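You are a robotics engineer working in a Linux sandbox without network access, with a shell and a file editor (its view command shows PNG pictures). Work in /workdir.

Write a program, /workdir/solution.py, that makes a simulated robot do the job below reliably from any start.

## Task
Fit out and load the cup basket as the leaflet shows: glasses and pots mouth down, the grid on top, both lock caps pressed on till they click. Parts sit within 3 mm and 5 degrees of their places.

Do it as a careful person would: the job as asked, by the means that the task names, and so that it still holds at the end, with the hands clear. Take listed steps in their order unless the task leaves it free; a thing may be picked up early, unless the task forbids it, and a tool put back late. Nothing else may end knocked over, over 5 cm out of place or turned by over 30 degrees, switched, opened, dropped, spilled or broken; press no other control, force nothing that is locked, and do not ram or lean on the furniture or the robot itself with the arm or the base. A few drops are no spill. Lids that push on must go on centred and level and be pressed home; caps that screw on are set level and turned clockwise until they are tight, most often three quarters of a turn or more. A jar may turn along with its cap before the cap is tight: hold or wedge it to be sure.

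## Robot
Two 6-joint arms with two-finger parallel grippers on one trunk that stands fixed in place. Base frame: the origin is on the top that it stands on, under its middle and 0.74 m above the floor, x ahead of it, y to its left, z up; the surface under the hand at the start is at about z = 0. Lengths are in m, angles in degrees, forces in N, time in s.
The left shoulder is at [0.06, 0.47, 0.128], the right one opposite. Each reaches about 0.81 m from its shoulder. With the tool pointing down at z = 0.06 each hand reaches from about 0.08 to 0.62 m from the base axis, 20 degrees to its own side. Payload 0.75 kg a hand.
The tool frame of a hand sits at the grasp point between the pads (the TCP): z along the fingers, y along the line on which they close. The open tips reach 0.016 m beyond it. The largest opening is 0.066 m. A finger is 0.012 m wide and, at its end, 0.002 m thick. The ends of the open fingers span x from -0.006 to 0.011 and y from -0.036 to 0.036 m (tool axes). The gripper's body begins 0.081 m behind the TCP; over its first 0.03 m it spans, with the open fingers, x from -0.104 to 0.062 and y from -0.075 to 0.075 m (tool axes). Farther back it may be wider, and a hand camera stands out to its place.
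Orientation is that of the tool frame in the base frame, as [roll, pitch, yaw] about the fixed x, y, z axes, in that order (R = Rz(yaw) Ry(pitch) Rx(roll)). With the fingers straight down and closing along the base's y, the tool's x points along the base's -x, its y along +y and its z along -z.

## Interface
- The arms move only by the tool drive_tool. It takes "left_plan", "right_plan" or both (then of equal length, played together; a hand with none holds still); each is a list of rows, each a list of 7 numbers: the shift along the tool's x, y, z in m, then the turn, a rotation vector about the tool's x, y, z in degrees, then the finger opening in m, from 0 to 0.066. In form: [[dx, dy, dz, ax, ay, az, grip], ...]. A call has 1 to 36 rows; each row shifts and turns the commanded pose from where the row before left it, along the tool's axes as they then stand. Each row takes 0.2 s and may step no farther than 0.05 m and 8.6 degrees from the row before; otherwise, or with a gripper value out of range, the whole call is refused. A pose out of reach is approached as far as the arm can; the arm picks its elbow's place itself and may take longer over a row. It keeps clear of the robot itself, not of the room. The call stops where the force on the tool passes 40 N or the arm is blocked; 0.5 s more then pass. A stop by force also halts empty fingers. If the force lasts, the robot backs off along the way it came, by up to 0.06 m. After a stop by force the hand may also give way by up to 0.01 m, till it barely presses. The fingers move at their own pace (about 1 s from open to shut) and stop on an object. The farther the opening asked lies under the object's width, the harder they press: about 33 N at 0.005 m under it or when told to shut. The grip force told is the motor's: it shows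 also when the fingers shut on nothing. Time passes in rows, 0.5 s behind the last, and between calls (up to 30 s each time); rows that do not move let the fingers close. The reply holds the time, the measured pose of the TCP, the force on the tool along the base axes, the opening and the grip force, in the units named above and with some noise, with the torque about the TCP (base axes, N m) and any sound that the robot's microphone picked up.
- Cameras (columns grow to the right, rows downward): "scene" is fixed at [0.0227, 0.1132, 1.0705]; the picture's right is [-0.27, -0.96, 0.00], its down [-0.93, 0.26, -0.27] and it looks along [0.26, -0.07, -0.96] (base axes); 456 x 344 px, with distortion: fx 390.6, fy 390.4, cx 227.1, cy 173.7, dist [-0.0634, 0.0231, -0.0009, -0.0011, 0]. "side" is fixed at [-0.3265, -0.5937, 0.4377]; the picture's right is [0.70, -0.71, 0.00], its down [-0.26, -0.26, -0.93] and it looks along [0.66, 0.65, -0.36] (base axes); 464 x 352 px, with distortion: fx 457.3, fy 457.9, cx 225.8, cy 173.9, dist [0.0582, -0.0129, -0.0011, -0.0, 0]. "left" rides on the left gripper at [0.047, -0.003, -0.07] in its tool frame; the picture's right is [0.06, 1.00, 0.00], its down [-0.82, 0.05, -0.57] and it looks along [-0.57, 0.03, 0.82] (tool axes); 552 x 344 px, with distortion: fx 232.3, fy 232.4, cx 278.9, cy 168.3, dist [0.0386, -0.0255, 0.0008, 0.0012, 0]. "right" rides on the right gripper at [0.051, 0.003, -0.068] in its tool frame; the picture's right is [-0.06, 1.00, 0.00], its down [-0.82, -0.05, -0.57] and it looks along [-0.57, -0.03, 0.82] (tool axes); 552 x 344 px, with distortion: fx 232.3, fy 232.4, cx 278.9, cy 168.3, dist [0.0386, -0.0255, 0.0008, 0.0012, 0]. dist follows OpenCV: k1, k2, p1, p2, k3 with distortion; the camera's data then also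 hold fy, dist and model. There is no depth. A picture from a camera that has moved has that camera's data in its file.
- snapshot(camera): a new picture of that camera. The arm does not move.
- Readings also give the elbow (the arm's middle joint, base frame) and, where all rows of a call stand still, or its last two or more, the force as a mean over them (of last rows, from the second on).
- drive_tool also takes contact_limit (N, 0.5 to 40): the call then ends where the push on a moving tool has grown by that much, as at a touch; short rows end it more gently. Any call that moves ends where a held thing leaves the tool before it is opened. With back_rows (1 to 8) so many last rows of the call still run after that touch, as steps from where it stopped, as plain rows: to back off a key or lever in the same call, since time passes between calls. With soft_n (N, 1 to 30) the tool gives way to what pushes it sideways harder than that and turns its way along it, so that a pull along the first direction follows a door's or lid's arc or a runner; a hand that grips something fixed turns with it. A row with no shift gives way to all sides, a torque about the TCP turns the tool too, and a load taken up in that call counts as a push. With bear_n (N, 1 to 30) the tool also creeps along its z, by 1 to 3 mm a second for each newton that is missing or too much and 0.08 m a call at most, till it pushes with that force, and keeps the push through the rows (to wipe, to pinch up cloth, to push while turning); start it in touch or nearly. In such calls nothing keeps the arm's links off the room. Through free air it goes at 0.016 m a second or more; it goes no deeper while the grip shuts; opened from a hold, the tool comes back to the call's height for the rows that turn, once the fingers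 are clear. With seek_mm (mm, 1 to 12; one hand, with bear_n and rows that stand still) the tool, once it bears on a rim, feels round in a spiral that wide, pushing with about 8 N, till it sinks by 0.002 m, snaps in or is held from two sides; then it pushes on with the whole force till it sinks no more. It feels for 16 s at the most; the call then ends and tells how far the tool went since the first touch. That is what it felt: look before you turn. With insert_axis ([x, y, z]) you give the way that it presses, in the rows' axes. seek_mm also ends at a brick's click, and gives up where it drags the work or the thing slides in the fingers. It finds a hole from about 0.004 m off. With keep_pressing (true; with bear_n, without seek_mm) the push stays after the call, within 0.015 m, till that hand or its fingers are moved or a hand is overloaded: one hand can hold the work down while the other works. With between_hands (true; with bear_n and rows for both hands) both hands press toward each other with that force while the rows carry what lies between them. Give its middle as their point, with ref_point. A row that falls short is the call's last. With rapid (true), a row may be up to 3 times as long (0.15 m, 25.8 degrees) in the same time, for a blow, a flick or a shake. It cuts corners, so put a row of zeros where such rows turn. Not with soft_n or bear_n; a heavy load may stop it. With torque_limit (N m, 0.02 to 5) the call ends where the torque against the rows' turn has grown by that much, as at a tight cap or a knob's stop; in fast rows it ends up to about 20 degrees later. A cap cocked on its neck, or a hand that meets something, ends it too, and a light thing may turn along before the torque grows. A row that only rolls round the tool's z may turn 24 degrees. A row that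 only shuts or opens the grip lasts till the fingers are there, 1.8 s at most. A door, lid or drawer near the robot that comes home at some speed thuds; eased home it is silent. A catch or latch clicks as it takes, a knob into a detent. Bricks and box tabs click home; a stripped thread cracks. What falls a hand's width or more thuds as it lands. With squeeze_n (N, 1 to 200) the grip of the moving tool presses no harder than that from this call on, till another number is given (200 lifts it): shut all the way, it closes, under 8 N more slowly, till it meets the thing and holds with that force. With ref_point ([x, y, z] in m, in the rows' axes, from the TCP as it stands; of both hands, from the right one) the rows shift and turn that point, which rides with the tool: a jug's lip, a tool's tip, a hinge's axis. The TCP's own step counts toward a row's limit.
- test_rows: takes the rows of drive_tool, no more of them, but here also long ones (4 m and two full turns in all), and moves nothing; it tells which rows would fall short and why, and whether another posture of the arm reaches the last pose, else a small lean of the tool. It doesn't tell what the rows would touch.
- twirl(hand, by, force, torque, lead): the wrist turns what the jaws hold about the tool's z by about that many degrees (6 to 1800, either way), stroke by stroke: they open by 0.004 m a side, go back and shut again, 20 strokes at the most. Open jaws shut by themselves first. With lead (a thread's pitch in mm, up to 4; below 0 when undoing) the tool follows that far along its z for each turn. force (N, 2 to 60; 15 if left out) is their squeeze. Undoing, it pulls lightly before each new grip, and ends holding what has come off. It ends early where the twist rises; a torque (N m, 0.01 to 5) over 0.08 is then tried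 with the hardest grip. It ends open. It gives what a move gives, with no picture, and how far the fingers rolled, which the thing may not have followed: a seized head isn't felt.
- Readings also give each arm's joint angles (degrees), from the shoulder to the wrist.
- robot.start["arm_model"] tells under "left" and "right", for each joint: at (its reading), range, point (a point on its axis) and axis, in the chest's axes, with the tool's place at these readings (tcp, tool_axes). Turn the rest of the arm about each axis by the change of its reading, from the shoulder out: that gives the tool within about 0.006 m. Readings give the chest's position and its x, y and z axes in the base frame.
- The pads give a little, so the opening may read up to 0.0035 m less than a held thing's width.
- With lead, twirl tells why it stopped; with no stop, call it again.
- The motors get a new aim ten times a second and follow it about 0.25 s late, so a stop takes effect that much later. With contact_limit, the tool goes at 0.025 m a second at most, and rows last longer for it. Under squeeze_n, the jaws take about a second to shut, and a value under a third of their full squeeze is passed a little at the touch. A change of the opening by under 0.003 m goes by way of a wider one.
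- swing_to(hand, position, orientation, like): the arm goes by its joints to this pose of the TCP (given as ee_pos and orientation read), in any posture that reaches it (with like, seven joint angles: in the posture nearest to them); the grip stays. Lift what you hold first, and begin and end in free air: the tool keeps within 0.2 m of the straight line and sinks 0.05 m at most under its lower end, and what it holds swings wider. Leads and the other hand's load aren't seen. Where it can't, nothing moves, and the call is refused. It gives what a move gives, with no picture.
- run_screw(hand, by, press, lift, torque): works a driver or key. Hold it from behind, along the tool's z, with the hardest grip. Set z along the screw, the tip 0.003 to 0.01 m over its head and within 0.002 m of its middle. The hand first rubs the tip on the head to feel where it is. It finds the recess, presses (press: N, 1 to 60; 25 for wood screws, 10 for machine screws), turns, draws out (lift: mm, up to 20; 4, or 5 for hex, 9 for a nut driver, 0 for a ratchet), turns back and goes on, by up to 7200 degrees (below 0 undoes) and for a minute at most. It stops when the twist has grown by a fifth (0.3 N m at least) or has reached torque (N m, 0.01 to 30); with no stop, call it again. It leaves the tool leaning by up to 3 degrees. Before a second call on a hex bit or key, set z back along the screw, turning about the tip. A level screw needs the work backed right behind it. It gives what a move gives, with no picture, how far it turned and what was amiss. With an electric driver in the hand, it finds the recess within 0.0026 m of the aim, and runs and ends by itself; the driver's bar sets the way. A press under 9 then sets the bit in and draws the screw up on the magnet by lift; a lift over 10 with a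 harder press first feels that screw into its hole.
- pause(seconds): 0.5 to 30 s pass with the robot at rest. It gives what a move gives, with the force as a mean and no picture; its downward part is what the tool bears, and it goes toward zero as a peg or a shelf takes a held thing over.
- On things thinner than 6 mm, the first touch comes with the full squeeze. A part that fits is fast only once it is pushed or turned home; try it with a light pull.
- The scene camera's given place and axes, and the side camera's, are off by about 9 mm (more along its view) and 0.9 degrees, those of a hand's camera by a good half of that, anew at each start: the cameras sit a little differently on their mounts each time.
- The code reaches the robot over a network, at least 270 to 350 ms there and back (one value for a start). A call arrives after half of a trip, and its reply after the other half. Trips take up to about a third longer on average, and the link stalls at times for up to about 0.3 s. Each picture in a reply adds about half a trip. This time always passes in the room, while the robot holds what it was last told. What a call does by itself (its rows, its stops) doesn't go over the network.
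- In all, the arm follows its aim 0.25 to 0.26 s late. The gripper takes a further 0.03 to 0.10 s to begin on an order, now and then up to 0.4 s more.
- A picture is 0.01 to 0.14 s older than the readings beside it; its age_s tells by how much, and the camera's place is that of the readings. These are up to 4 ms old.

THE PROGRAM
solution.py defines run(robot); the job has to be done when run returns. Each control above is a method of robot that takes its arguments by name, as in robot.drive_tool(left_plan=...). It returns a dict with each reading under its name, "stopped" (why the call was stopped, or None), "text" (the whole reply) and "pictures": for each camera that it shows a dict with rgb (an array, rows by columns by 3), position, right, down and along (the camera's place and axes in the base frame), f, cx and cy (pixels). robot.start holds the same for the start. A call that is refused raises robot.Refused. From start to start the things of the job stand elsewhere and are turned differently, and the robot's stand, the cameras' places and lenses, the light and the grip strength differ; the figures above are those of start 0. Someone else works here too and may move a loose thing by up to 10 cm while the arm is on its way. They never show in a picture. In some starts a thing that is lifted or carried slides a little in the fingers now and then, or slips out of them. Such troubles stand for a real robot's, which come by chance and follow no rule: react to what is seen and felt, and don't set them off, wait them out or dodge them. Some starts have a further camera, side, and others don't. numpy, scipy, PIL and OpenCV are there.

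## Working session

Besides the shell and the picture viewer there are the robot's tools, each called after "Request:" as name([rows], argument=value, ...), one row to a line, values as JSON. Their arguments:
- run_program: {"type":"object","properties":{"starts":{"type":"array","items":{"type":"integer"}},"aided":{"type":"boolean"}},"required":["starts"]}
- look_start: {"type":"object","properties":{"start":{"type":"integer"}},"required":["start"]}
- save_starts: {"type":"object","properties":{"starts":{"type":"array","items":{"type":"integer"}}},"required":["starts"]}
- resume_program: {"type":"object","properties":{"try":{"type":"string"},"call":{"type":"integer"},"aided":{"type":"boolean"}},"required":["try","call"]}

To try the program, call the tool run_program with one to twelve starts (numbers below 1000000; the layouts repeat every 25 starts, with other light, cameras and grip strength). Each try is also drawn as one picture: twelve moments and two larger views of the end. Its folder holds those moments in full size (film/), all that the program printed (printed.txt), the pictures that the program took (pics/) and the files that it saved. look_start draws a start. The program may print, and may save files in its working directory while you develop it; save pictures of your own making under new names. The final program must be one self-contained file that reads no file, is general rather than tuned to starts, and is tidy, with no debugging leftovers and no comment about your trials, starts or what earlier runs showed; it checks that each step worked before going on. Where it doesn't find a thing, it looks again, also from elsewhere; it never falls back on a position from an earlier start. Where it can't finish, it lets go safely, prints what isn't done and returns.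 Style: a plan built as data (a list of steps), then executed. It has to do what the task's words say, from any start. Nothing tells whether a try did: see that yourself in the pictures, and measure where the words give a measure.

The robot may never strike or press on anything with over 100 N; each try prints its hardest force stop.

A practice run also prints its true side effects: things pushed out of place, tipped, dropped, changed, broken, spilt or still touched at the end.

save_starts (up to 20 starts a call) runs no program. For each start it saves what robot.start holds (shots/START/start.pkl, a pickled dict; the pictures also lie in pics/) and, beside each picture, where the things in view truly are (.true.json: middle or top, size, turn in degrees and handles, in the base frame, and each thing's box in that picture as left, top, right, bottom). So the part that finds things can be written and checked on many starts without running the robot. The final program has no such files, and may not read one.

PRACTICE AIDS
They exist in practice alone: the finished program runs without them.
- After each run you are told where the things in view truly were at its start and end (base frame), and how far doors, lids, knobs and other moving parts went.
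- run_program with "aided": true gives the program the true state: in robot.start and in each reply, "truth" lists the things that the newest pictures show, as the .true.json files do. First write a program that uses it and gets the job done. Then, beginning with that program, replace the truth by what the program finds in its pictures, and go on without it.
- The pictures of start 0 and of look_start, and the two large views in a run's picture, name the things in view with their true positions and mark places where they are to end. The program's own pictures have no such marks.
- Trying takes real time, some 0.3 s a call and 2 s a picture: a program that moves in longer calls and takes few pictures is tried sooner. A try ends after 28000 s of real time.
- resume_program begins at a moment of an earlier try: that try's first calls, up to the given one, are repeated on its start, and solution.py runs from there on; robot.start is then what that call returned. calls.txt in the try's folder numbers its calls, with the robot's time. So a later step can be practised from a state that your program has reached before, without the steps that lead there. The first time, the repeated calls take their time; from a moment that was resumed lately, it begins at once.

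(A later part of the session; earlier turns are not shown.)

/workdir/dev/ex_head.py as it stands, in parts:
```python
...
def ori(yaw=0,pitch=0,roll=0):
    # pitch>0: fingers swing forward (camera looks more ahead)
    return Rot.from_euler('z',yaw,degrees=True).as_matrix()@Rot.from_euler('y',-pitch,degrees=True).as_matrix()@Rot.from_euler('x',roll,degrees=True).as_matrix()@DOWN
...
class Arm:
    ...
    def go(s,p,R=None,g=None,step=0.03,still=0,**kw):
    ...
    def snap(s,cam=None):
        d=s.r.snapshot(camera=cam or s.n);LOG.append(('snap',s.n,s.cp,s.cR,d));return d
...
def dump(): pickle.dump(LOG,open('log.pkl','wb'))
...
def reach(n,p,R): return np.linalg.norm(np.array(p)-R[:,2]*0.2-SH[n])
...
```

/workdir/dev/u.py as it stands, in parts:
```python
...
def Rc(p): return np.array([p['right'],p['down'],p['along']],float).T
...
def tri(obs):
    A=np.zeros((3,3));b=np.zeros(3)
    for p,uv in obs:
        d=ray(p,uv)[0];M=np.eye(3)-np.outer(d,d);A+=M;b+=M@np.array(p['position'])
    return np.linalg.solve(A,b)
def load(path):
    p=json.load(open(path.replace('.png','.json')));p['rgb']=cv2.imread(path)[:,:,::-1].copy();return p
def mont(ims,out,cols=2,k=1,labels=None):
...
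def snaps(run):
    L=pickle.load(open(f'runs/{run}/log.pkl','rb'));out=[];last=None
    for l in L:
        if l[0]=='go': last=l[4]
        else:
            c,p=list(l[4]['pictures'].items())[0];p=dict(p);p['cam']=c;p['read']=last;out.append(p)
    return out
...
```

View /workdir/v/a.png

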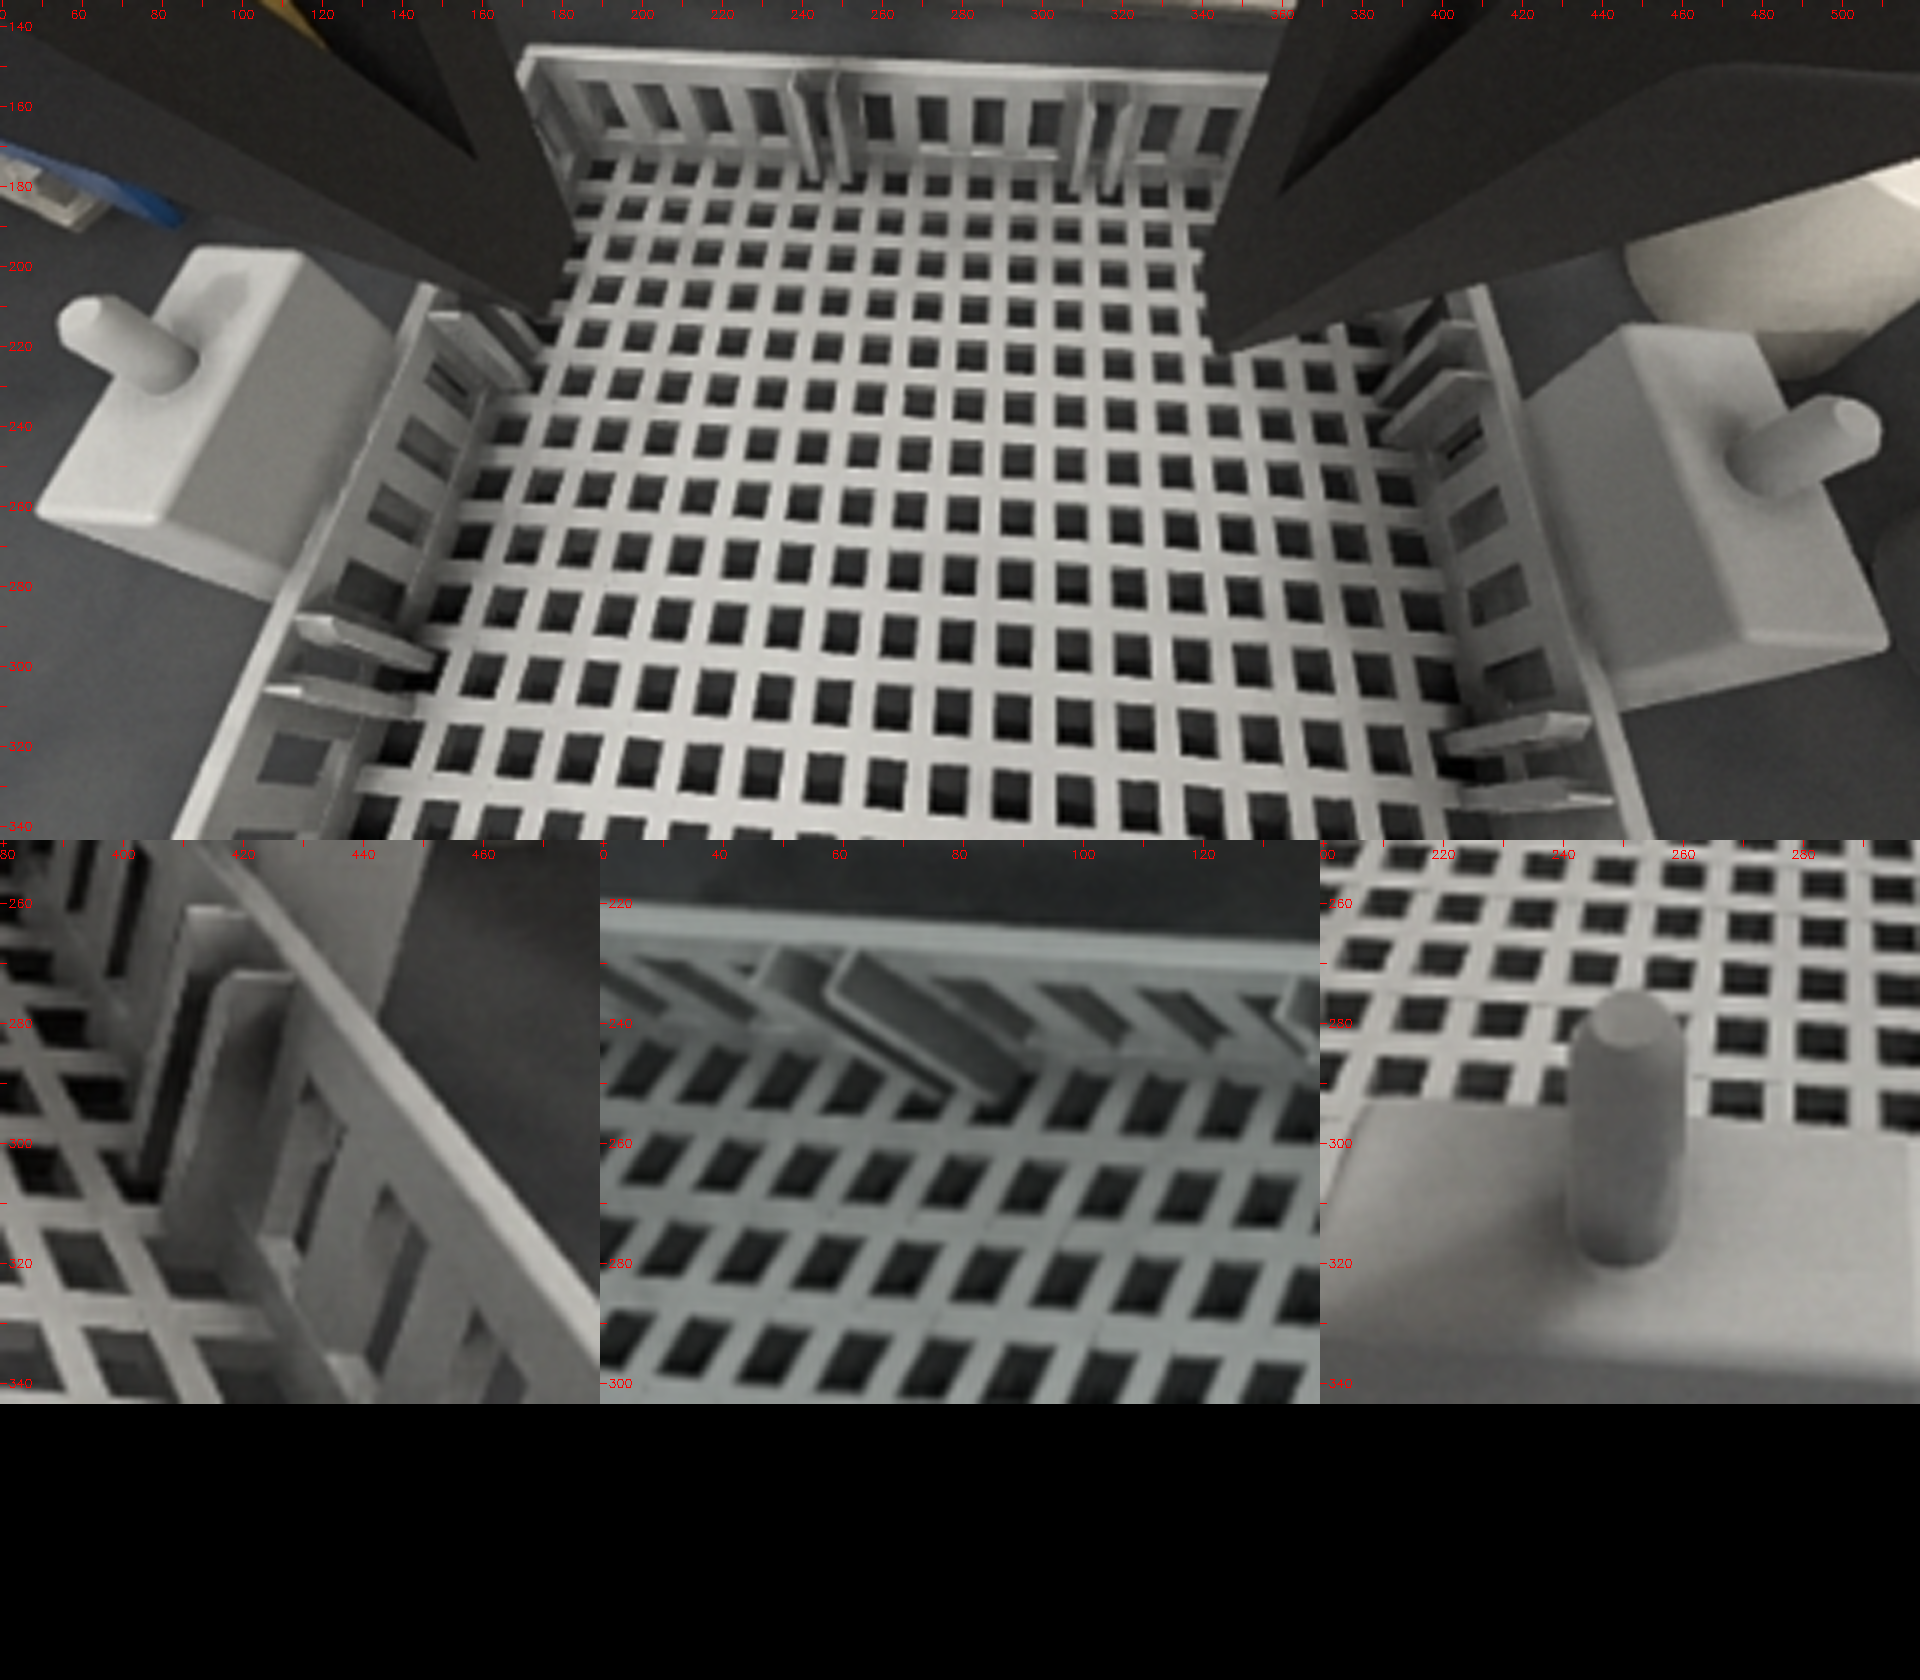

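```bash
cd /workdir; cat > dev/fit0.py <<'E'
from u import *
from scipy.optimize import least_squares
def pose(R=np.eye(3),p=(0,0,0)):
    T=np.eye(4);T[:3,:3]=R;T[:3,3]=p;return T
def expm(x): return pose(Rot.from_rotvec(x[3:]).as_matrix(),x[:3])
def logm(T): return np.r_[T[:3,3],Rot.from_matrix(T[:3,:3]).as_rotvec()]
def planar(x,y,z,deg): return pose(Rot.from_euler('z',deg,degrees=True).as_matrix(),(x,y,z))
inv=np.linalg.inv
def ap(T,P): return np.asarray(P)@T[:3,:3].T+T[:3,3]
def Tcam(p): return pose(Rot.from_matrix(Rc(p)).as_matrix(),p['position'])
def proj(p,P):
    z=np.maximum(P[...,2],1e-3);x=P[...,0]/z;y=P[...,1]/z;k1,k2,p1,p2,_=p['dist'];r=np.minimum(x*x+y*y,2.6);g=1+k1*r+k2*r*r
    return np.stack([p['f']*(x*g+2*p1*x*y+p2*(r+2*x*x))+p['cx'],p['fy']*(y*g+p1*(r+2*y*y)+2*p2*x*y)+p['cy']],-1)
def samp(im,uv):
    s=uv.shape[:-1];uv=uv.reshape(s[0],-1,2).astype(np.float32)
    o=cv2.remap(im,uv[...,0],uv[...,1],cv2.INTER_CUBIC,borderMode=cv2.BORDER_CONSTANT)
    return o.reshape(s+im.shape[2:])
def rect(p,Tco,o,ax,ay,w,h,res):
    X,Y=np.meshgrid(np.arange(-w/2,w/2+1e-9,res),np.arange(h/2,-h/2-1e-9,-res))
    P=np.array(o)+X[...,None]*np.array(ax)+Y[...,None]*np.array(ay)
    return samp(p['rgb'],proj(p,ap(Tco,P)))
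def ticks(im,w,h,res,cx=0,cy=0,st=0.01,al=0.35):
    o=im.copy()
    for x in np.arange(np.ceil((cx-w/2)/st)*st,cx+w/2,st):
        X=int(round((x-cx+w/2)/res));cv2.line(o,(X,0),(X,o.shape[0]),(255,0,0));cv2.putText(im,'%g'%round(x*1000),(X+1,10),0,0.35,(255,255,0))
    for y in np.arange(np.ceil((cy-h/2)/st)*st,cy+h/2,st):
        Y=int(round((cy+h/2-y)/res));cv2.line(o,(0,Y),(o.shape[1],Y),(255,0,0));cv2.putText(im,'%g'%round(y*1000),(0,Y-1),0,0.35,(255,255,0))
    return cv2.addWeighted(o,al,im,1-al,0)
E
python3 -c "
import sys;sys.path.insert(0,'dev')
from fit0 import *
S=snaps('004_start10');B=planar(.384,.018,0.002,93);G=planar(.257,.328,.002,-3)
ims=[ticks(rect(S[i],inv(Tcam(S[i]))@B,(0,0,.004),(1,0,0),(0,1,0),.3,.26,.0005),.3,.26,.0005,st=.02) for i in (26,27,30,6)]
ims+=[ticks(rect(S[i],inv(Tcam(S[i]))@G,(0,0,.004),(1,0,0),(0,1,0),.3,.26,.0005),.3,.26,.0005,st=.02) for i in (15,16)]
mont(ims,'v/a.png',3)
"
```

```text
(no output)
```

View /workdir/v/a.png

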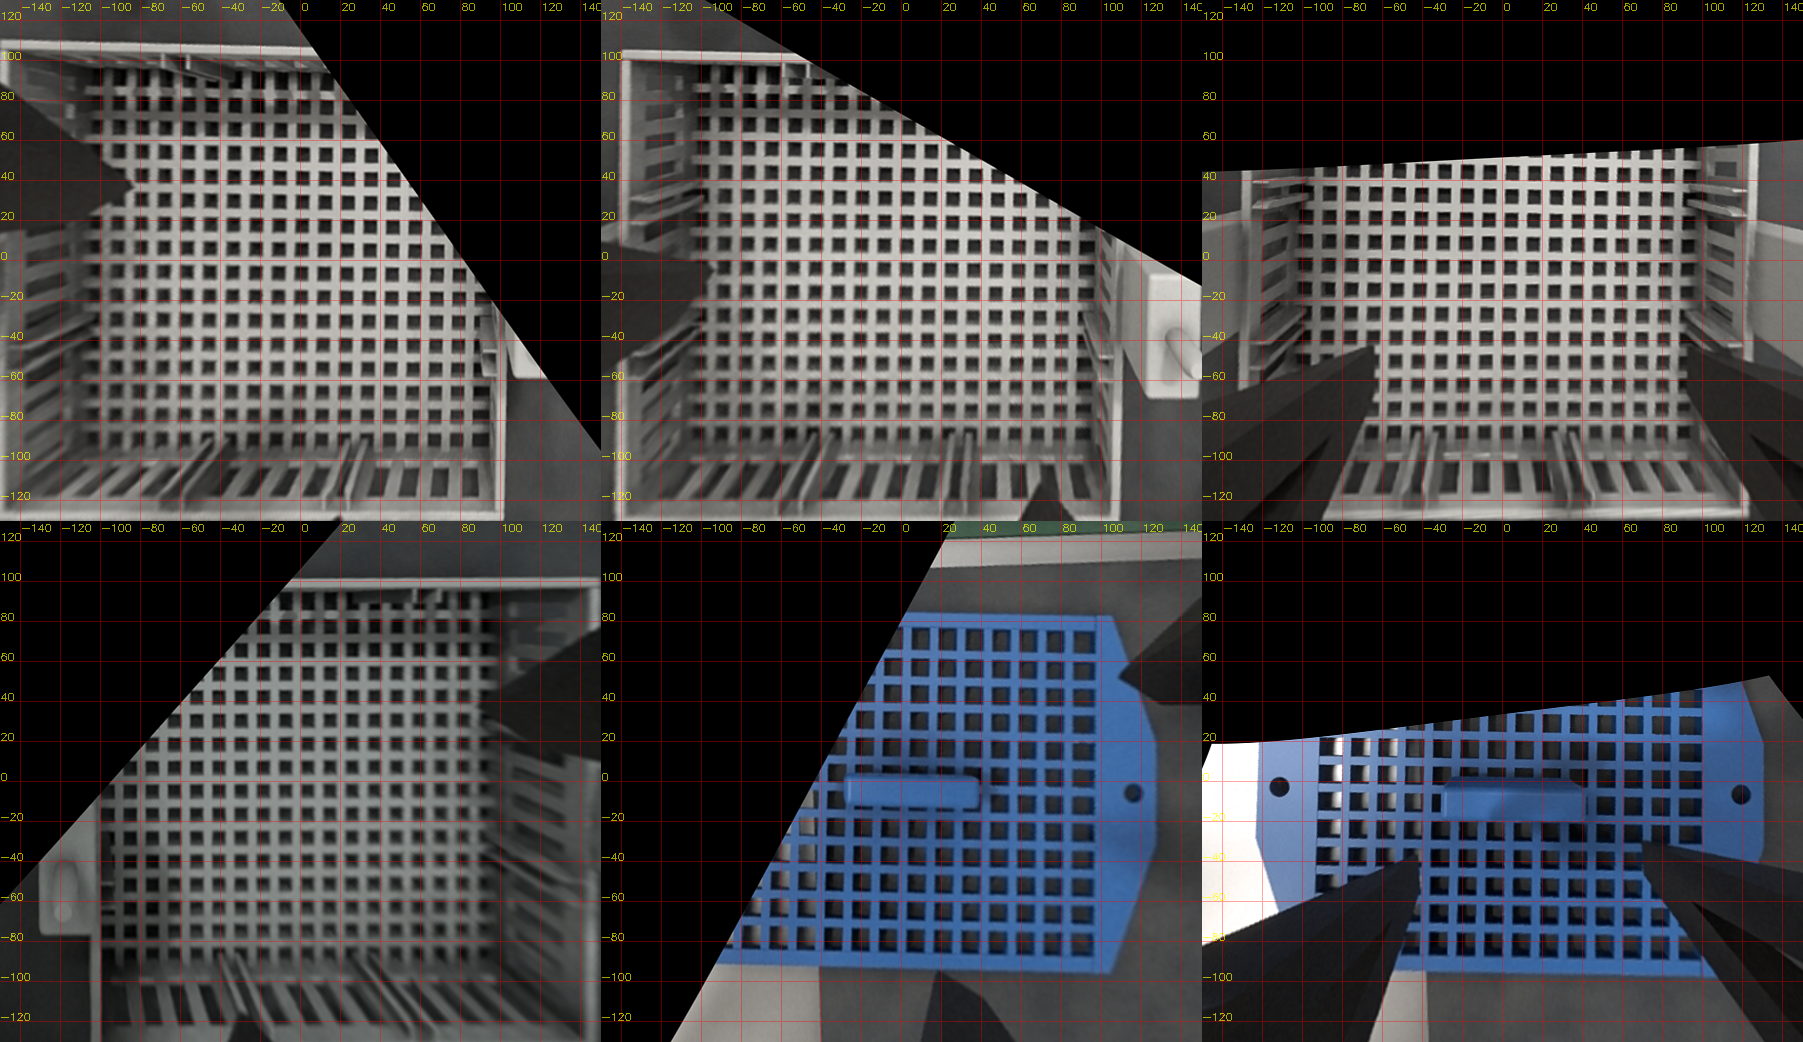

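```bash
cd /workdir; cat dev/ex_head.py > solution.py; cat >> solution.py <<'E'
def run(robot):
    t0=time.time()
    L=Arm(robot,'left');Rr=Arm(robot,'right')
    L.go([0.3,0.3,0.25],ori(-30));L.go([0.55,0.42,0.3],ori(0,50));Rr.go([0.55,-0.42,0.3],ori(0,50))
    for A in (L,Rr):
        for g in (0.066,0.052,0.038,0.024,0.012,0.004,0.0):
            A.go(A.cp,g=g,still=2);A.snap()
        A.go(A.cp,g=0.066)
    L.go([0.25,0.3,0.25],ori(-90));Rr.go([0.25,-0.3,0.25],ori(90))
    L.go([0.25,0.1,0.2],ori(-90));Rr.go([0.25,-0.03,0.2],ori(90,80));Rr.snap()
    L.go(L.cp,g=0.02,still=2);Rr.snap()
    L.go(L.cp,ori(0),g=0.066);Rr.snap()
    Rr.go([0.25,-0.3,0.25],ori(60))
    rng=np.random.default_rng(1)
    B=np.array([0.384,0.018,0.01])
    for A,sg in ((L,-1),(Rr,1)):
        A.go([0.3,-sg*0.15,0.2],ori(sg*55))
        n=0
        while n<14:
            R=ori(sg*rng.uniform(0,130),rng.uniform(-5,35),rng.uniform(-15,15))
            p=np.array([rng.uniform(.27,.40),-sg*rng.uniform(-0.02,.16)+.018,rng.uniform(.125,.19)])
            c=p+R@np.array([0.049,0,-0.069]);d=R.T@(B-c);d/=np.linalg.norm(d)
            if reach(A.n,p,R)>0.595 or d@np.array([-.26,0,.966])<0.95: continue
            A.go(p,R,still=3);A.snap();n+=1
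        A.go([0.35,-sg*0.05+.018,0.13],ori(sg*55,15),still=3);A.snap()
        for dl in ((1,0,0),(1,0,0),(1,0,0),(-1,0,0),(-1,0,0),(-1,0,0),(0,0,1),(0,0,1),(0,0,1),(0,0,-1),(0,0,-1),(0,0,-1)):
            A.go(A.cp+np.array(dl)*0.003,still=3);A.snap()
        for i in range(4): A.go(A.cp,still=10)
        A.snap()
        A.go([0.25,-sg*0.35,0.25],ori(sg*40))
    dump();print('real',time.time()-t0)
E
```

```text
(no output)
```

Request:
run_program(starts=[10,35,60], aided=true)

```text
start 10: the program ran to its end; ended at 245 s after 165 calls; force stops 0; side effects: none; picture: runs/005_start10/film.png
truly, at the start (base frame, m): cup basket middle [0.384, 0.018, 0.048], turned 93.0 degrees; long divider middle [0.462, 0.312, 0.03], turned -105.0 degrees; cross divider middle [0.52, 0.296, 0.03], turned -105.0 degrees; long divider middle [0.491, 0.304, 0.03], turned -105.0 degrees; cross divider middle [0.549, 0.288, 0.03], turned -105.0 degrees; shot glass middle [0.229, -0.075, 0.033], turned 57.0 degrees; shot glass middle [0.38, -0.351, 0.033], turned 88.0 degrees; shot glass middle [0.478, -0.257, 0.033], turned 90.0 degrees; sauce pot middle [0.244, -0.225, 0.03], turned 68.0 degrees; sauce pot middle [0.395, -0.191, 0.03], turned 85.0 degrees; sauce pot middle [0.488, -0.343, 0.03], turned 57.0 degrees; cream pot middle [0.266, -0.368, 0.031], turned 63.0 degrees; cream pot middle [0.367, -0.271, 0.031], turned 99.0 degrees; cream pot middle [0.468, -0.164, 0.031], turned 116.0 degrees; cover grid middle [0.257, 0.328, 0.017], turned -3.0 degrees; lock cap middle [0.232, -0.294, 0.011], turned -75.0 degrees
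truly, at the end (base frame, m): cup basket middle [0.384, 0.018, 0.048], turned 93.0 degrees; long divider middle [0.462, 0.312, 0.03], turned -105.0 degrees; cross divider middle [0.52, 0.296, 0.03], turned -105.0 degrees; long divider middle [0.491, 0.304, 0.03], turned -105.0 degrees; cross divider middle [0.549, 0.288, 0.03], turned -105.0 degrees; shot glass middle [0.229, -0.075, 0.033], turned 57.0 degrees; shot glass middle [0.38, -0.351, 0.033], turned 88.0 degrees; shot glass middle [0.478, -0.257, 0.033], turned 90.0 degrees; sauce pot middle [0.244, -0.225, 0.03], turned 68.0 degrees; sauce pot middle [0.395, -0.191, 0.03], turned 85.0 degrees; sauce pot middle [0.488, -0.343, 0.03], turned 57.0 degrees; cream pot middle [0.266, -0.368, 0.031], turned 63.0 degrees; cream pot middle [0.367, -0.271, 0.031], turned 99.0 degrees; cream pot middle [0.468, -0.164, 0.031], turned 116.0 degrees; cover grid middle [0.257, 0.328, 0.017], turned -3.0 degrees; lock cap middle [0.232, -0.294, 0.011], turned -75.0 degrees
0.8
right t 207.2 cmd [ 0.356 -0.032  0.13 ] err mm [ 0.3 -1.4 -5. ] deg [-0.85  0.36  0.05] F [-1.5, -2.2, -1.3] M [0.08, -0.1, 0.04] g 0.0659 0.1 None [] 0.9
right t 209.3 cmd [ 0.359 -0.032  0.13 ] err mm [ 0.4 -0.7 -0.7] deg [-0.52  0.13 -0.05] F [-2.7, -4.2, -1.4] M [0.04, -0.12, 0.01] g 0.0659 0.0 None [] 0.8
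right t 211.4 cmd [ 0.356 -0.032  0.13 ] err mm [ 3.2 -0.5 -1. ] deg [-0.44  0.07 -0.05] F [0.6, 2.1, 1.9] M [-0.14, 0.05, 0.0] g 0.0659 0.1 None [] 0.7
right t 213.4 cmd [ 0.353 -0.032  0.13 ] err mm [ 2.9 -0.2 -3.4] deg [-0.71  0.38  0.07] F [2.5, 3.0, 0.9] M [-0.08, 0.09, 0.01] g 0.0659 0.0 None [] 0.7
right t 215.6 cmd [ 0.35  -0.032  0.13 ] err mm [ 2.8 -0.7 -6.8] deg [-1.04  0.61 -0.02] F [3.5, 3.9, 0.7] M [-0.06, 0.12, 0.02] g 0.0659 0.2 None [] 0.8
right t 217.7 cmd [ 0.35  -0.032  0.133] err mm [ 2.4 -1.2 -9.7] deg [-1.12  0.67 -0.02] F [0.7, 0.5, -0.8] M [0.11, -0.04, 0.0] g 0.0659 0.0 None [] 0.8
right t 219.8 cmd [ 0.35  -0.032  0.136] err mm [  1.6  -1.8 -11.3] deg [-1.37  0.84 -0.02] F [-0.1, 0.1, -2.6] M [0.1, -0.05, 0.02] g 0.0659 0.0 None [] 0.7
right t 221.9 cmd [ 0.35  -0.032  0.139] err mm [  1.9  -1.2 -11.1] deg [-1.28  0.78 -0.02] F [0.8, 1.7, -1.7] M [0.08, 0.0, -0.02] g 0.0659 0.1 None [] 0.7
right t 224.0 cmd [ 0.35  -0.032  0.136] err mm [ 2.2 -0.4 -7.6] deg [-1.12  0.67 -0.02] F [2.8, 2.2, 0.1] M [-0.07, 0.07, -0.01] g 0.0659 0.1 None [] 0.7
right t 226.1 cmd [ 0.35  -0.032  0.133] err mm [ 2.7  0.6 -3.9] deg [-0.79  0.44 -0.13] F [2.6, 3.5, 1.0] M [-0.04, 0.08, -0.01] g 0.0659 0.1 None [] 0.7
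right t 228.3 cmd [ 0.35  -0.032  0.13 ] err mm [ 2.3  0.1 -4.6] deg [-0.79  0.44 -0.03] F [2.4, 3.5, 1.8] M [-0.09, 0.06, 0.0] g 0.0659 0.1 None [] 0.8
right t 231.8 cmd [ 0.35  -0.032  0.13 ] err mm [ 2.1 -0.1 -4.8] deg [-0.79  0.44 -0.03] F [1.6, 2.7, 0.4] M [-0.05, 0.06, 0.01] g 0.0659 0.1 None [] 1.2
right t 234.8 cmd [ 0.35  -0.032  0.13 ] err mm [ 2.  -0.2 -4.9] deg [-0.79  0.44 -0.03] F [2.7, 2.8, 1.2] M [-0.07, 0.1, 0.01] g 0.0659 0.0 None [] 1.1
right t 237.9 cmd [ 0.35  -0.032  0.13 ] err mm [ 1.9 -0.3 -4.9] deg [-0.79  0.44 -0.03] F [1.0, 2.0, -0.2] M [-0.02, 0.04, 0.02] g 0.0659 0.1 None [] 1.3
right t 240.9 cmd [ 0.35  -0.032  0.13 ] err mm [ 1.8 -0.3 -4.8] deg [-0.79  0.44 -0.03] F [1.0, 2.1, 0.3] M [-0.02, 0.05, 0.01] g 0.0659 0.0 None [] 1.2
right t 244.6 cmd [ 0.25 -0.35  0.25] err mm [ 2.8  2.8 -0.1] deg [ 0.41 -0.18  0.  ] F [1.8, 1.0, 1.6] M [0.08, -0.1, 0.01] g 0.0659 0.1 None [] 1.5
real 149.14826655387878

start 35: the program ran to its end; ended at 254 s after 165 calls; force stops 0; side effects: none; picture: runs/005_start35/film.png
truly, at the start (base frame, m): cup basket middle [0.384, 0.018, 0.048], turned 93.0 degrees; long divider middle [0.462, 0.312, 0.03], turned -105.0 degrees; cross divider middle [0.52, 0.296, 0.03], turned -105.0 degrees; long divider middle [0.491, 0.304, 0.03], turned -105.0 degrees; cross divider middle [0.549, 0.288, 0.03], turned -105.0 degrees; shot glass middle [0.229, -0.075, 0.033], turned 57.0 degrees; shot glass middle [0.38, -0.351, 0.033], turned 88.0 degrees; shot glass middle [0.478, -0.257, 0.033], turned 90.0 degrees; sauce pot middle [0.244, -0.225, 0.03], turned 68.0 degrees; sauce pot middle [0.395, -0.191, 0.03], turned 85.0 degrees; sauce pot middle [0.488, -0.343, 0.03], turned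 57.0 degrees; cream pot middle [0.266, -0.368, 0.031], turned 63.0 degrees; cream pot middle [0.367, -0.271, 0.031], turned 99.0 degrees; cream pot middle [0.468, -0.164, 0.031], turned 116.0 degrees; cover grid middle [0.257, 0.328, 0.017], turned -3.0 degrees; lock cap middle [0.232, -0.294, 0.011], turned -75.0 degrees
truly, at the end (base frame, m): cup basket middle [0.384, 0.018, 0.048], turned 93.0 degrees; long divider middle [0.462, 0.312, 0.03], turned -105.0 degrees; cross divider middle [0.52, 0.296, 0.03], turned -105.0 degrees; long divider middle [0.491, 0.304, 0.03], turned -105.0 degrees; cross divider middle [0.549, 0.288, 0.03], turned -105.0 degrees; shot glass middle [0.229, -0.075, 0.033], turned 57.0 degrees; shot glass middle [0.38, -0.351, 0.033], turned 88.0 degrees; shot glass middle [0.478, -0.257, 0.033], turned 90.0 degrees; sauce pot middle [0.244, -0.225, 0.03], turned 68.0 degrees; sauce pot middle [0.395, -0.191, 0.03], turned 85.0 degrees; sauce pot middle [0.488, -0.343, 0.03], turned 57.0 degrees; cream pot middle [0.266, -0.368, 0.031], turned 63.0 degrees; cream pot middle [0.367, -0.271, 0.031], turned 99.0 degrees; cream pot middle [0.468, -0.164, 0.031], turned 116.0 degrees; cover grid middle [0.257, 0.328, 0.017], turned -3.0 degrees; lock cap middle [0.232, -0.294, 0.011], turned -75.0 degrees
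066 0.0 None [] 0.9
right t 215.1 cmd [ 0.356 -0.032  0.13 ] err mm [-0.6 -1.8 -6. ] deg [-0.93  0.41 -0.05] F [-1.0, -0.8, -2.0] M [0.03, -0.04, -0.03] g 0.066 0.0 None [] 0.8
right t 217.3 cmd [ 0.359 -0.032  0.13 ] err mm [-0.6 -1.4 -2.4] deg [-0.55  0.26 -0.03] F [-3.0, -4.2, -1.6] M [0.03, -0.1, -0.02] g 0.066 0.0 None [] 0.9
right t 219.5 cmd [ 0.356 -0.032  0.13 ] err mm [ 1.7 -0.8 -2.2] deg [-0.47  0.21 -0.03] F [0.9, 0.1, 0.1] M [-0.02, 0.0, 0.02] g 0.066 0.1 None [] 0.8
right t 221.7 cmd [ 0.353 -0.032  0.13 ] err mm [ 2.5 -0.5 -3.3] deg [-0.57  0.4  -0.1 ] F [2.2, 3.5, 0.8] M [-0.07, 0.04, 0.02] g 0.066 0.0 None [] 0.8
right t 223.8 cmd [ 0.35  -0.032  0.13 ] err mm [ 1.1  0.5 -6. ] deg [-0.82  0.57 -0.1 ] F [2.7, 5.2, 1.0] M [0.0, 0.1, -0.01] g 0.066 0.1 None [] 0.7
right t 226.0 cmd [ 0.35  -0.032  0.133] err mm [ 0.9  0.2 -8.9] deg [-0.9   0.63 -0.1 ] F [3.0, 4.5, -0.8] M [0.11, 0.0, 0.01] g 0.066 0.2 None [] 0.7
right t 228.2 cmd [ 0.35  -0.032  0.136] err mm [ -0.1  -1.3 -11.5] deg [-1.31  0.92 -0.2 ] F [-0.1, -0.1, -2.1] M [0.08, 0.0, 0.01] g 0.066 0.1 None [] 0.7
right t 230.4 cmd [ 0.35  -0.032  0.139] err mm [  0.3  -1.2 -11.9] deg [-1.31  0.92 -0.2 ] F [-0.1, 0.6, -2.1] M [0.15, -0.05, 0.0] g 0.066 0.0 None [] 0.7
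right t 232.6 cmd [ 0.35  -0.032  0.136] err mm [ 0.7 -0.6 -8. ] deg [-1.06  0.75 -0.2 ] F [1.3, 1.8, -1.4] M [-0.05, 0.07, -0.06] g 0.066 0.1 None [] 0.8
right t 234.7 cmd [ 0.35  -0.032  0.133] err mm [ 1.2  0.4 -5.1] deg [-0.74  0.52 -0.2 ] F [2.8, 4.2, 1.2] M [-0.09, 0.08, 0.05] g 0.066 0.1 None [] 0.7
right t 236.9 cmd [ 0.35  -0.032  0.13 ] err mm [ 1.1  0.4 -3.7] deg [-0.65  0.46 -0.2 ] F [3.3, 3.1, 2.2] M [-0.07, 0.06, -0.03] g 0.066 0.1 None [] 0.9
right t 240.6 cmd [ 0.35  -0.032  0.13 ] err mm [ 1.   0.2 -3.8] deg [-0.65  0.46 -0.2 ] F [2.2, 3.5, 0.8] M [-0.05, 0.05, 0.0] g 0.066 0.1 None [] 1.4
right t 243.7 cmd [ 0.35  -0.032  0.13 ] err mm [ 1.   0.  -3.9] deg [-0.65  0.46 -0.2 ] F [2.0, 3.2, 0.9] M [-0.07, 0.09, 0.0] g 0.066 0.2 None [] 1.2
right t 246.7 cmd [ 0.35  -0.032  0.13 ] err mm [ 0.9 -0.1 -3.8] deg [-0.65  0.46 -0.2 ] F [1.7, 1.6, -0.4] M [-0.04, 0.07, 0.01] g 0.066 0.1 None [] 1.2
right t 249.7 cmd [ 0.35  -0.032  0.13 ] err mm [ 1.1 -0.2 -3.8] deg [-0.65  0.46 -0.2 ] F [1.9, 1.2, 0.3] M [-0.04, 0.07, 0.01] g 0.066 0.2 None [] 1.2
right t 253.5 cmd [ 0.25 -0.35  0.25] err mm [2.7 0.8 1. ] deg [ 0.56 -0.05  0.1 ] F [2.0, 1.5, 1.3] M [0.06, -0.07, -0.02] g 0.066 0.0 None [] 1.6
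real 154.01866054534912

start 60: the program ran to its end; ended at 252 s after 165 calls; force stops 0; side effects: none; picture: runs/005_start60/film.png
truly, at the start (base frame, m): cup basket middle [0.384, 0.018, 0.048], turned 93.0 degrees; long divider middle [0.462, 0.312, 0.03], turned -106.0 degrees; cross divider middle [0.52, 0.296, 0.03], turned -106.0 degrees; long divider middle [0.491, 0.304, 0.03], turned -106.0 degrees; cross divider middle [0.549, 0.288, 0.03], turned -106.0 degrees; shot glass middle [0.229, -0.075, 0.033], turned 57.0 degrees; shot glass middle [0.38, -0.351, 0.033], turned 88.0 degrees; shot glass middle [0.478, -0.257, 0.033], turned 90.0 degrees; sauce pot middle [0.244, -0.225, 0.03], turned 68.0 degrees; sauce pot middle [0.395, -0.191, 0.03], turned 85.0 degrees; sauce pot middle [0.488, -0.343, 0.03], turned 57.0 degrees; cream pot middle [0.266, -0.369, 0.031], turned 63.0 degrees; cream pot middle [0.367, -0.271, 0.031], turned 99.0 degrees; cream pot middle [0.468, -0.165, 0.031], turned 115.0 degrees; cover grid middle [0.257, 0.328, 0.017], turned -3.0 degrees; lock cap middle [0.232, -0.294, 0.011], turned -75.0 degrees
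truly, at the end (base frame, m): cup basket middle [0.384, 0.018, 0.048], turned 93.0 degrees; long divider middle [0.462, 0.312, 0.03], turned -106.0 degrees; cross divider middle [0.52, 0.296, 0.03], turned -106.0 degrees; long divider middle [0.491, 0.304, 0.03], turned -106.0 degrees; cross divider middle [0.549, 0.288, 0.03], turned -106.0 degrees; shot glass middle [0.229, -0.075, 0.033], turned 57.0 degrees; shot glass middle [0.38, -0.351, 0.033], turned 88.0 degrees; shot glass middle [0.478, -0.257, 0.033], turned 90.0 degrees; sauce pot middle [0.244, -0.225, 0.03], turned 68.0 degrees; sauce pot middle [0.395, -0.191, 0.03], turned 85.0 degrees; sauce pot middle [0.488, -0.343, 0.03], turned 57.0 degrees; cream pot middle [0.266, -0.369, 0.031], turned 63.0 degrees; cream pot middle [0.367, -0.271, 0.031], turned 99.0 degrees; cream pot middle [0.468, -0.165, 0.031], turned 115.0 degrees; cover grid middle [0.257, 0.328, 0.017], turned -3.0 degrees; lock cap middle [0.232, -0.294, 0.011], turned -75.0 degrees
 None [] 0.7
right t 213.2 cmd [ 0.356 -0.032  0.13 ] err mm [-0.2 -1.1 -5.3] deg [-0.9   0.28 -0.08] F [-1.8, -2.6, -2.4] M [0.06, -0.1, 0.01] g 0.066 0.1 None [] 0.8
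right t 215.3 cmd [ 0.359 -0.032  0.13 ] err mm [-0.2 -0.6 -0.8] deg [-0.58  0.05 -0.08] F [-3.0, -5.2, -1.9] M [0.05, -0.13, 0.01] g 0.066 0.0 None [] 0.7
right t 217.6 cmd [ 0.356 -0.032  0.13 ] err mm [ 2.5 -0.3 -0.8] deg [-0.44  0.07 -0.05] F [1.6, 2.3, 1.2] M [-0.08, 0.02, 0.02] g 0.066 0.1 None [] 0.8
right t 219.8 cmd [ 0.353 -0.032  0.13 ] err mm [ 2.6 -0.1 -4.4] deg [-0.77  0.3  -0.05] F [2.0, 2.1, 0.0] M [-0.04, 0.05, 0.02] g 0.066 0.1 None [] 0.8
right t 221.9 cmd [ 0.35  -0.032  0.13 ] err mm [ 1.8 -0.7 -7.8] deg [-1.04  0.61 -0.12] F [4.1, 5.0, -0.2] M [-0.07, 0.1, -0.01] g 0.066 0.1 None [] 0.7
right t 224.1 cmd [ 0.35  -0.032  0.133] err mm [  1.5  -1.2 -10.6] deg [-1.2   0.72 -0.12] F [0.9, 2.0, -2.0] M [0.1, 0.01, -0.02] g 0.066 0.1 None [] 0.7
right t 226.2 cmd [ 0.35  -0.032  0.136] err mm [  1.1  -1.7 -11.5] deg [-1.37  0.84 -0.12] F [-0.1, -0.3, -2.2] M [0.12, 0.0, -0.02] g 0.066 0.0 None [] 0.7
right t 228.4 cmd [ 0.35  -0.032  0.139] err mm [  1.1  -1.9 -12.8] deg [-1.45  0.9  -0.12] F [0.1, 0.8, -2.7] M [0.11, -0.03, 0.01] g 0.066 0.1 None [] 0.7
right t 230.6 cmd [ 0.35  -0.032  0.136] err mm [ 1.1 -1.  -8.8] deg [-1.28  0.78 -0.12] F [1.9, 1.9, -0.5] M [-0.08, 0.07, 0.0] g 0.066 0.1 None [] 0.7
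right t 232.7 cmd [ 0.35  -0.032  0.133] err mm [ 1.9 -0.1 -5.3] deg [-0.87  0.5  -0.13] F [2.0, 3.6, 0.7] M [-0.09, 0.08, -0.03] g 0.066 0.0 None [] 0.7
right t 234.8 cmd [ 0.35  -0.032  0.13 ] err mm [ 2.4  0.7 -2.6] deg [-0.63  0.32 -0.13] F [2.9, 3.3, 2.0] M [-0.08, 0.09, 0.03] g 0.066 0.1 None [] 0.7
right t 238.5 cmd [ 0.35  -0.032  0.13 ] err mm [ 2.2  0.5 -2.9] deg [-0.71  0.38 -0.13] F [2.0, 2.2, 0.3] M [-0.05, 0.05, -0.03] g 0.066 0.0 None [] 1.3
right t 241.6 cmd [ 0.35  -0.032  0.13 ] err mm [ 2.   0.4 -3. ] deg [-0.71  0.38 -0.13] F [0.8, 0.8, 0.4] M [-0.05, 0.06, 0.01] g 0.066 0.0 None [] 1.2
right t 244.6 cmd [ 0.35  -0.032  0.13 ] err mm [ 1.9  0.3 -3.1] deg [-0.71  0.38 -0.13] F [1.0, 2.3, 0.4] M [-0.04, 0.04, -0.02] g 0.066 0.1 None [] 1.2
right t 247.7 cmd [ 0.35  -0.032  0.13 ] err mm [ 1.8 -0.1 -3.4] deg [-0.71  0.38 -0.03] F [-0.4, 1.3, 0.5] M [-0.02, 0.04, 0.02] g 0.066 0.1 None [] 1.2
right t 251.5 cmd [ 0.25 -0.35  0.25] err mm [2.7 2.1 1. ] deg [ 0.56 -0.05 -0.1 ] F [2.6, 2.1, 2.0] M [0.08, -0.06, 0.0] g 0.066 0.1 None [] 1.4
real 149.78732705116272
```

```bash
cd /workdir; ls runs; tail -n1 runs/*/printed.txt | cut -c1-100
```

```text
001_start0
003_start0
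004_start10
005_start10
005_start35
005_start60
==> runs/003_start0/printed.txt <==
left t 30.0 cmd [0.3  0.3  0.25] err mm [  0.  163.9  -3.2] deg [-0.6 -0.1 -0.1] F [2.9, -0.6, 2.1] 

==> runs/004_start10/printed.txt <==
left t 108.7 cmd [0.33 0.2  0.2 ] err mm [ 0.5  1.6 -3.8] deg [-0.04  0.36  0.1 ] F [0.0, 0.8, -2.5]

==> runs/005_start10/printed.txt <==
real 149.14826655387878

==> runs/005_start35/printed.txt <==
real 154.01866054534912

==> runs/005_start60/printed.txt <==
real 149.78732705116272
```

```bash
cd /workdir; cat > dev/kin0.py <<'E'
from fit0 import *
def rz(a): c,s=np.cos(a),np.sin(a);return np.array([[c,-s,0],[s,c,0],[0,0,1]])
def ry(a): c,s=np.cos(a),np.sin(a);return np.array([[c,0,s],[0,1,0],[-s,0,c]])
J6=[0,1,3,4,5,6]
class Chain:
    def __init__(s,m,chest=(0,0,0.128)):
        s.q0=np.radians(m['at'])[J6];s.pt=np.array(m['point'])[J6]+chest;a=np.array(m['axis'])[J6];s.ax=a/np.linalg.norm(a,axis=1)[:,None]
        s.T0=pose(Rot.from_matrix(np.array(m['tool_axes']).T).as_matrix(),np.array(m['tcp'])+chest)
    def fk(s,q,jac=False):
        T=np.eye(4);A=[];P=[]
        for a,p,d in zip(s.ax,s.pt,q-s.q0):
            A.append(T[:3,:3]@a);P.append(ap(T,p));R=cv2.Rodrigues(a*d)[0];T=T@pose(R,p-R@p)
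        T=T@s.T0
        if not jac: return T
        A=np.array(A);P=np.array(P)
        return T,np.c_[np.cross(A,T[:3,3]-P),A].T,A,P
    def ik(s,T,q):
        q=q.copy()
        for i in range(20):
            F,J,_,_=s.fk(q,True);e=np.r_[T[:3,3]-F[:3,3],Rot.from_matrix(T[:3,:3]@F[:3,:3].T).as_rotvec()];q+=np.linalg.solve(J.T@J+1e-8*np.eye(6),J.T@e)
        return q
def readT(d,n): return pose(Rot.from_euler('xyz',d[n+'_orientation'],degrees=True).as_matrix(),d[n+'_ee_pos'])
def readq(d,n): return np.radians(d[n+'_joint angles'])[J6]
E
python3 -c "
import sys;sys.path.insert(0,'dev')
from kin0 import *
np.set_printoptions(precision=2)
st=pickle.load(open('shots/10/start.pkl','rb'))
C={n:Chain(st['arm_model'][n]) for n in ('left','right')}
L=pickle.load(open('runs/005_start10/log.pkl','rb'));prev={}
for l in L[40:]:
    if l[0]!='go' or l[1]!='right': continue
    n=l[1];q=readq(l[4],n);T=readT(l[4],n);qc=C[n].ik(pose(l[3],l[2]),q);qr=C[n].ik(T,q)
    print(np.degrees(q).round(0),'dq',np.degrees(qc-prev.get(n,qc)).round(1),'lag',np.degrees(qc-qr),(C[n].fk(q)[:3,3]-T[:3,3]).round(4)*1000);prev[n]=qc
S=snaps('005_start10')
mont([s['rgb'][::-1,::-1] for s in [S[i] for i in (0,2,4,5,6,7,14,15,16)]],'v/a.png',3,1.1)
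"
```

```text
[ 42. -20. 107.   0.  93. -18.] dq [0. 0. 0. 0. 0. 0.] lag [-0.18  0.8  -0.85 -0.16  0.52 -0.09] [ 0.2 -0.   0.5]
[53.  7. 86. -0. 87. -2.] dq [ 11.3  27.5 -20.6   0.   -6.9  16.3] lag [ 0.22  0.53 -0.5   0.12 -0.53  0.41] [ 0.1  0.2 -0.5]
[ 56.  44.  38.   1.  82. -40.] dq [  3.4  36.  -46.    1.5  -5.4 -37.9] lag [ 0.18 -0.56  1.17  0.17 -1.    0.03] [-0.5  0.3  0.3]
[ 67.  21.  82. -25.  62.  32.] dq [ 10.5 -24.7  43.  -26.6 -20.   71.7] lag [-0.01 -1.58  0.61  0.27 -0.07 -0.16] [ 0.   0.2 -0.1]
[ 63.  39.  51. -19.  86.  45.] dq [ -3.9  19.1 -30.2   6.8  24.3  13.3] lag [-0.   -0.49  0.82  0.34 -0.72  0.41] [-0.3  0.  -0.1]
[ 63.  46.  37. -16. 101.  47.] dq [  0.4   6.3 -13.7   3.1  13.8   1.8] lag [ 0.06 -1.    1.75  0.52 -1.1   0.28] [ 0.3 -0.4 -0.2]
[ 68.  32.  67. -17.  64.  19.] dq [  4.3 -14.4  29.9  -1.3 -37.  -27.7] lag [ 0.22 -2.25  1.45  0.23 -1.05 -0.  ] [ 0.3 -0.1  0.4]
[56. 36. 57. -7. 78. 29.] dq [-11.3   5.1 -10.7  10.   14.9  10.1] lag [ 0.08 -0.25  0.17  0.27 -0.17  0.17] [-0.   0.4 -0. ]
[ 50.  10.  90.  -3.  57. -28.] dq [ -6.5 -26.4  32.5   4.3 -20.4 -58.2] lag [-0.12 -1.22  0.38  0.35 -0.2  -0.49] [ 0.1  0.1 -0.4]
[59. 20. 77. -6. 67. 24.] dq [  9.4  10.8 -12.9  -3.3   9.8  53.4] lag [ 0.07 -0.12  0.2   0.19 -0.41  0.35] [ 0.2  0.  -0.1]
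[ 50.  28.  62.  -0.  84. -31.] dq [ -9.9   8.2 -14.6   5.5  16.8 -55.6] lag [ 0.08 -0.27  0.45  0.15 -0.45 -0.16] [0.  0.4 0. ]
[62. 20. 77.  0. 65. 25.] dq [ 12.1  -9.7  14.4   0.5 -19.1  55.7] lag [-0.01 -1.41  0.31  0.39 -0.25 -0.08] [ 0.   0.4 -0.4]
[58. 27. 64. -3. 85. 32.] dq [ -4.    9.2 -13.2  -3.1  20.2   7.5] lag [-0.17  0.13 -0.13  0.25 -0.2   0.03] [ 0.4 -0.1  0.4]
[ 60.  27.  74. -12.  71.  40.] dq [  2.   -2.5  11.4  -9.6 -14.    8.4] lag [-0.01 -1.72  0.86 -0.06 -0.77  0.06] [-0.   0.1 -0.4]
[ 60.  29.  61. -10.  82.  40.] dq [  0.2   3.7 -14.4   2.8  10.9  -0.8] lag [ 0.03  0.21 -0.26  0.24 -0.12 -0.1 ] [-0.1  0.  -0.3]
[63. 38. 42. -5. 93. 36.] dq [  3.    9.  -19.5   5.1  11.   -4.1] lag [-0.07  0.16 -0.42  0.4   0.06 -0.27] [ 0.   0.1 -0.3]
[57. 26. 76. -1. 65.  2.] dq [ -6.3 -13.3  34.3   3.9 -27.9 -34. ] lag [-0.   -1.33  0.25  0.29 -0.23 -0.13] [0.4 0.1 0.2]
[56. 26. 75. -1. 65.  1.] dq [-0.3  0.3 -0.5  0.1  0.2 -0.3] lag [ 0.12 -0.93 -0.18  0.16 -0.19  0.04] [ 0.5 -0.2 -0.4]
[56. 26. 74. -0. 66.  1.] dq [-0.3  0.3 -0.6  0.1  0.2 -0.3] lag [ 0.06 -0.58  0.12  0.16 -0.44  0.08] [ 0.2  0.1 -0.3]
[56. 26. 74. -0. 66.  1.] dq [-0.3  0.3 -0.6  0.1  0.2 -0.3] lag [ 0.01 -0.29  0.42  0.21 -0.63 -0.08] [ 0.2 -0.3 -0.6]
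[56. 26. 74. -0. 66.  1.] dq [ 0.3 -0.3  0.6 -0.1 -0.2  0.3] lag [ 0.27 -0.59  0.83  0.14 -0.64  0.21] [-0.1  0.3 -0.2]
[56. 26. 74. -0. 66.  1.] dq [ 0.3 -0.3  0.6 -0.1 -0.2  0.3] lag [ 0.28 -0.95  1.02 -0.01 -0.86  0.37] [-0.1  0.1 -0.2]
[56. 26. 75. -0. 66.  2.] dq [ 0.3 -0.3  0.5 -0.1 -0.2  0.3] lag [ 0.3  -1.25  0.89 -0.01 -0.85  0.29] [-0.4  0.5  0.1]
[56. 26. 75. -0. 66.  2.] dq [ 0.  -0.1 -0.4  0.   0.5 -0. ] lag [ 0.29 -1.29  0.41 -0.01 -0.42  0.28] [-0.4  0.5 -0.1]
[56. 26. 75. -0. 66.  2.] dq [ 0.  -0.1 -0.4  0.   0.5 -0. ] lag [ 0.26 -1.34  0.23 -0.01 -0.49  0.24] [ 0.1 -0.1 -0.8]
[56. 26. 74. -0. 67.  2.] dq [ 0.  -0.1 -0.4  0.   0.5 -0. ] lag [ 0.24 -1.39  0.34 -0.   -0.45  0.23] [0.3 0.  0.1]
[56. 26. 74. -0. 67.  2.] dq [-0.   0.1  0.4 -0.  -0.5  0. ] lag [ 0.22 -1.31  0.86  0.01 -0.85  0.21] [ 0.3 -0.2 -0.3]
[56. 26. 74. -0. 66.  2.] dq [-0.   0.1  0.4 -0.  -0.5  0. ] lag [ 0.19 -1.15  1.25  0.05 -1.    0.07] [ 0.6 -0.1  0.3]
[56. 26. 75. -0. 66.  2.] dq [-0.   0.1  0.4 -0.  -0.5  0. ] lag [ 0.19 -1.04  0.94  0.03 -0.8   0.17] [-0.4  0.1 -0.2]
[56. 26. 75. -0. 66.  2.] dq [ 0.  0. -0. -0.  0.  0.] lag [ 0.19 -0.99  0.82  0.03 -0.73  0.17] [-0.4 -0.1 -0.6]
[56. 25. 75. -0. 66.  2.] dq [-0.  0.  0.  0.  0. -0.] lag [ 0.18 -0.97  0.76  0.03 -0.7   0.16] [-0.1  0.3  0.5]
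[56. 25. 75. -0. 66.  2.] dq [ 0. -0.  0. -0. -0.  0.] lag [ 0.18 -0.94  0.72  0.03 -0.68  0.16] [-0.3  0.  -0.1]
[56. 25. 75. -0. 66.  2.] dq [0. 0. 0. 0. 0. 0.] lag [ 0.17 -0.93  0.71  0.03 -0.69  0.15] [-0.2  0.  -0.2]
[ 32. -25. 110.   0.  94.  -8.] dq [-24.4 -49.7  34.7   0.5  30.   -9.5] lag [ 0.   -0.48  0.35 -0.25  0.51 -0.02] [-0.   0.3  0.3]
```

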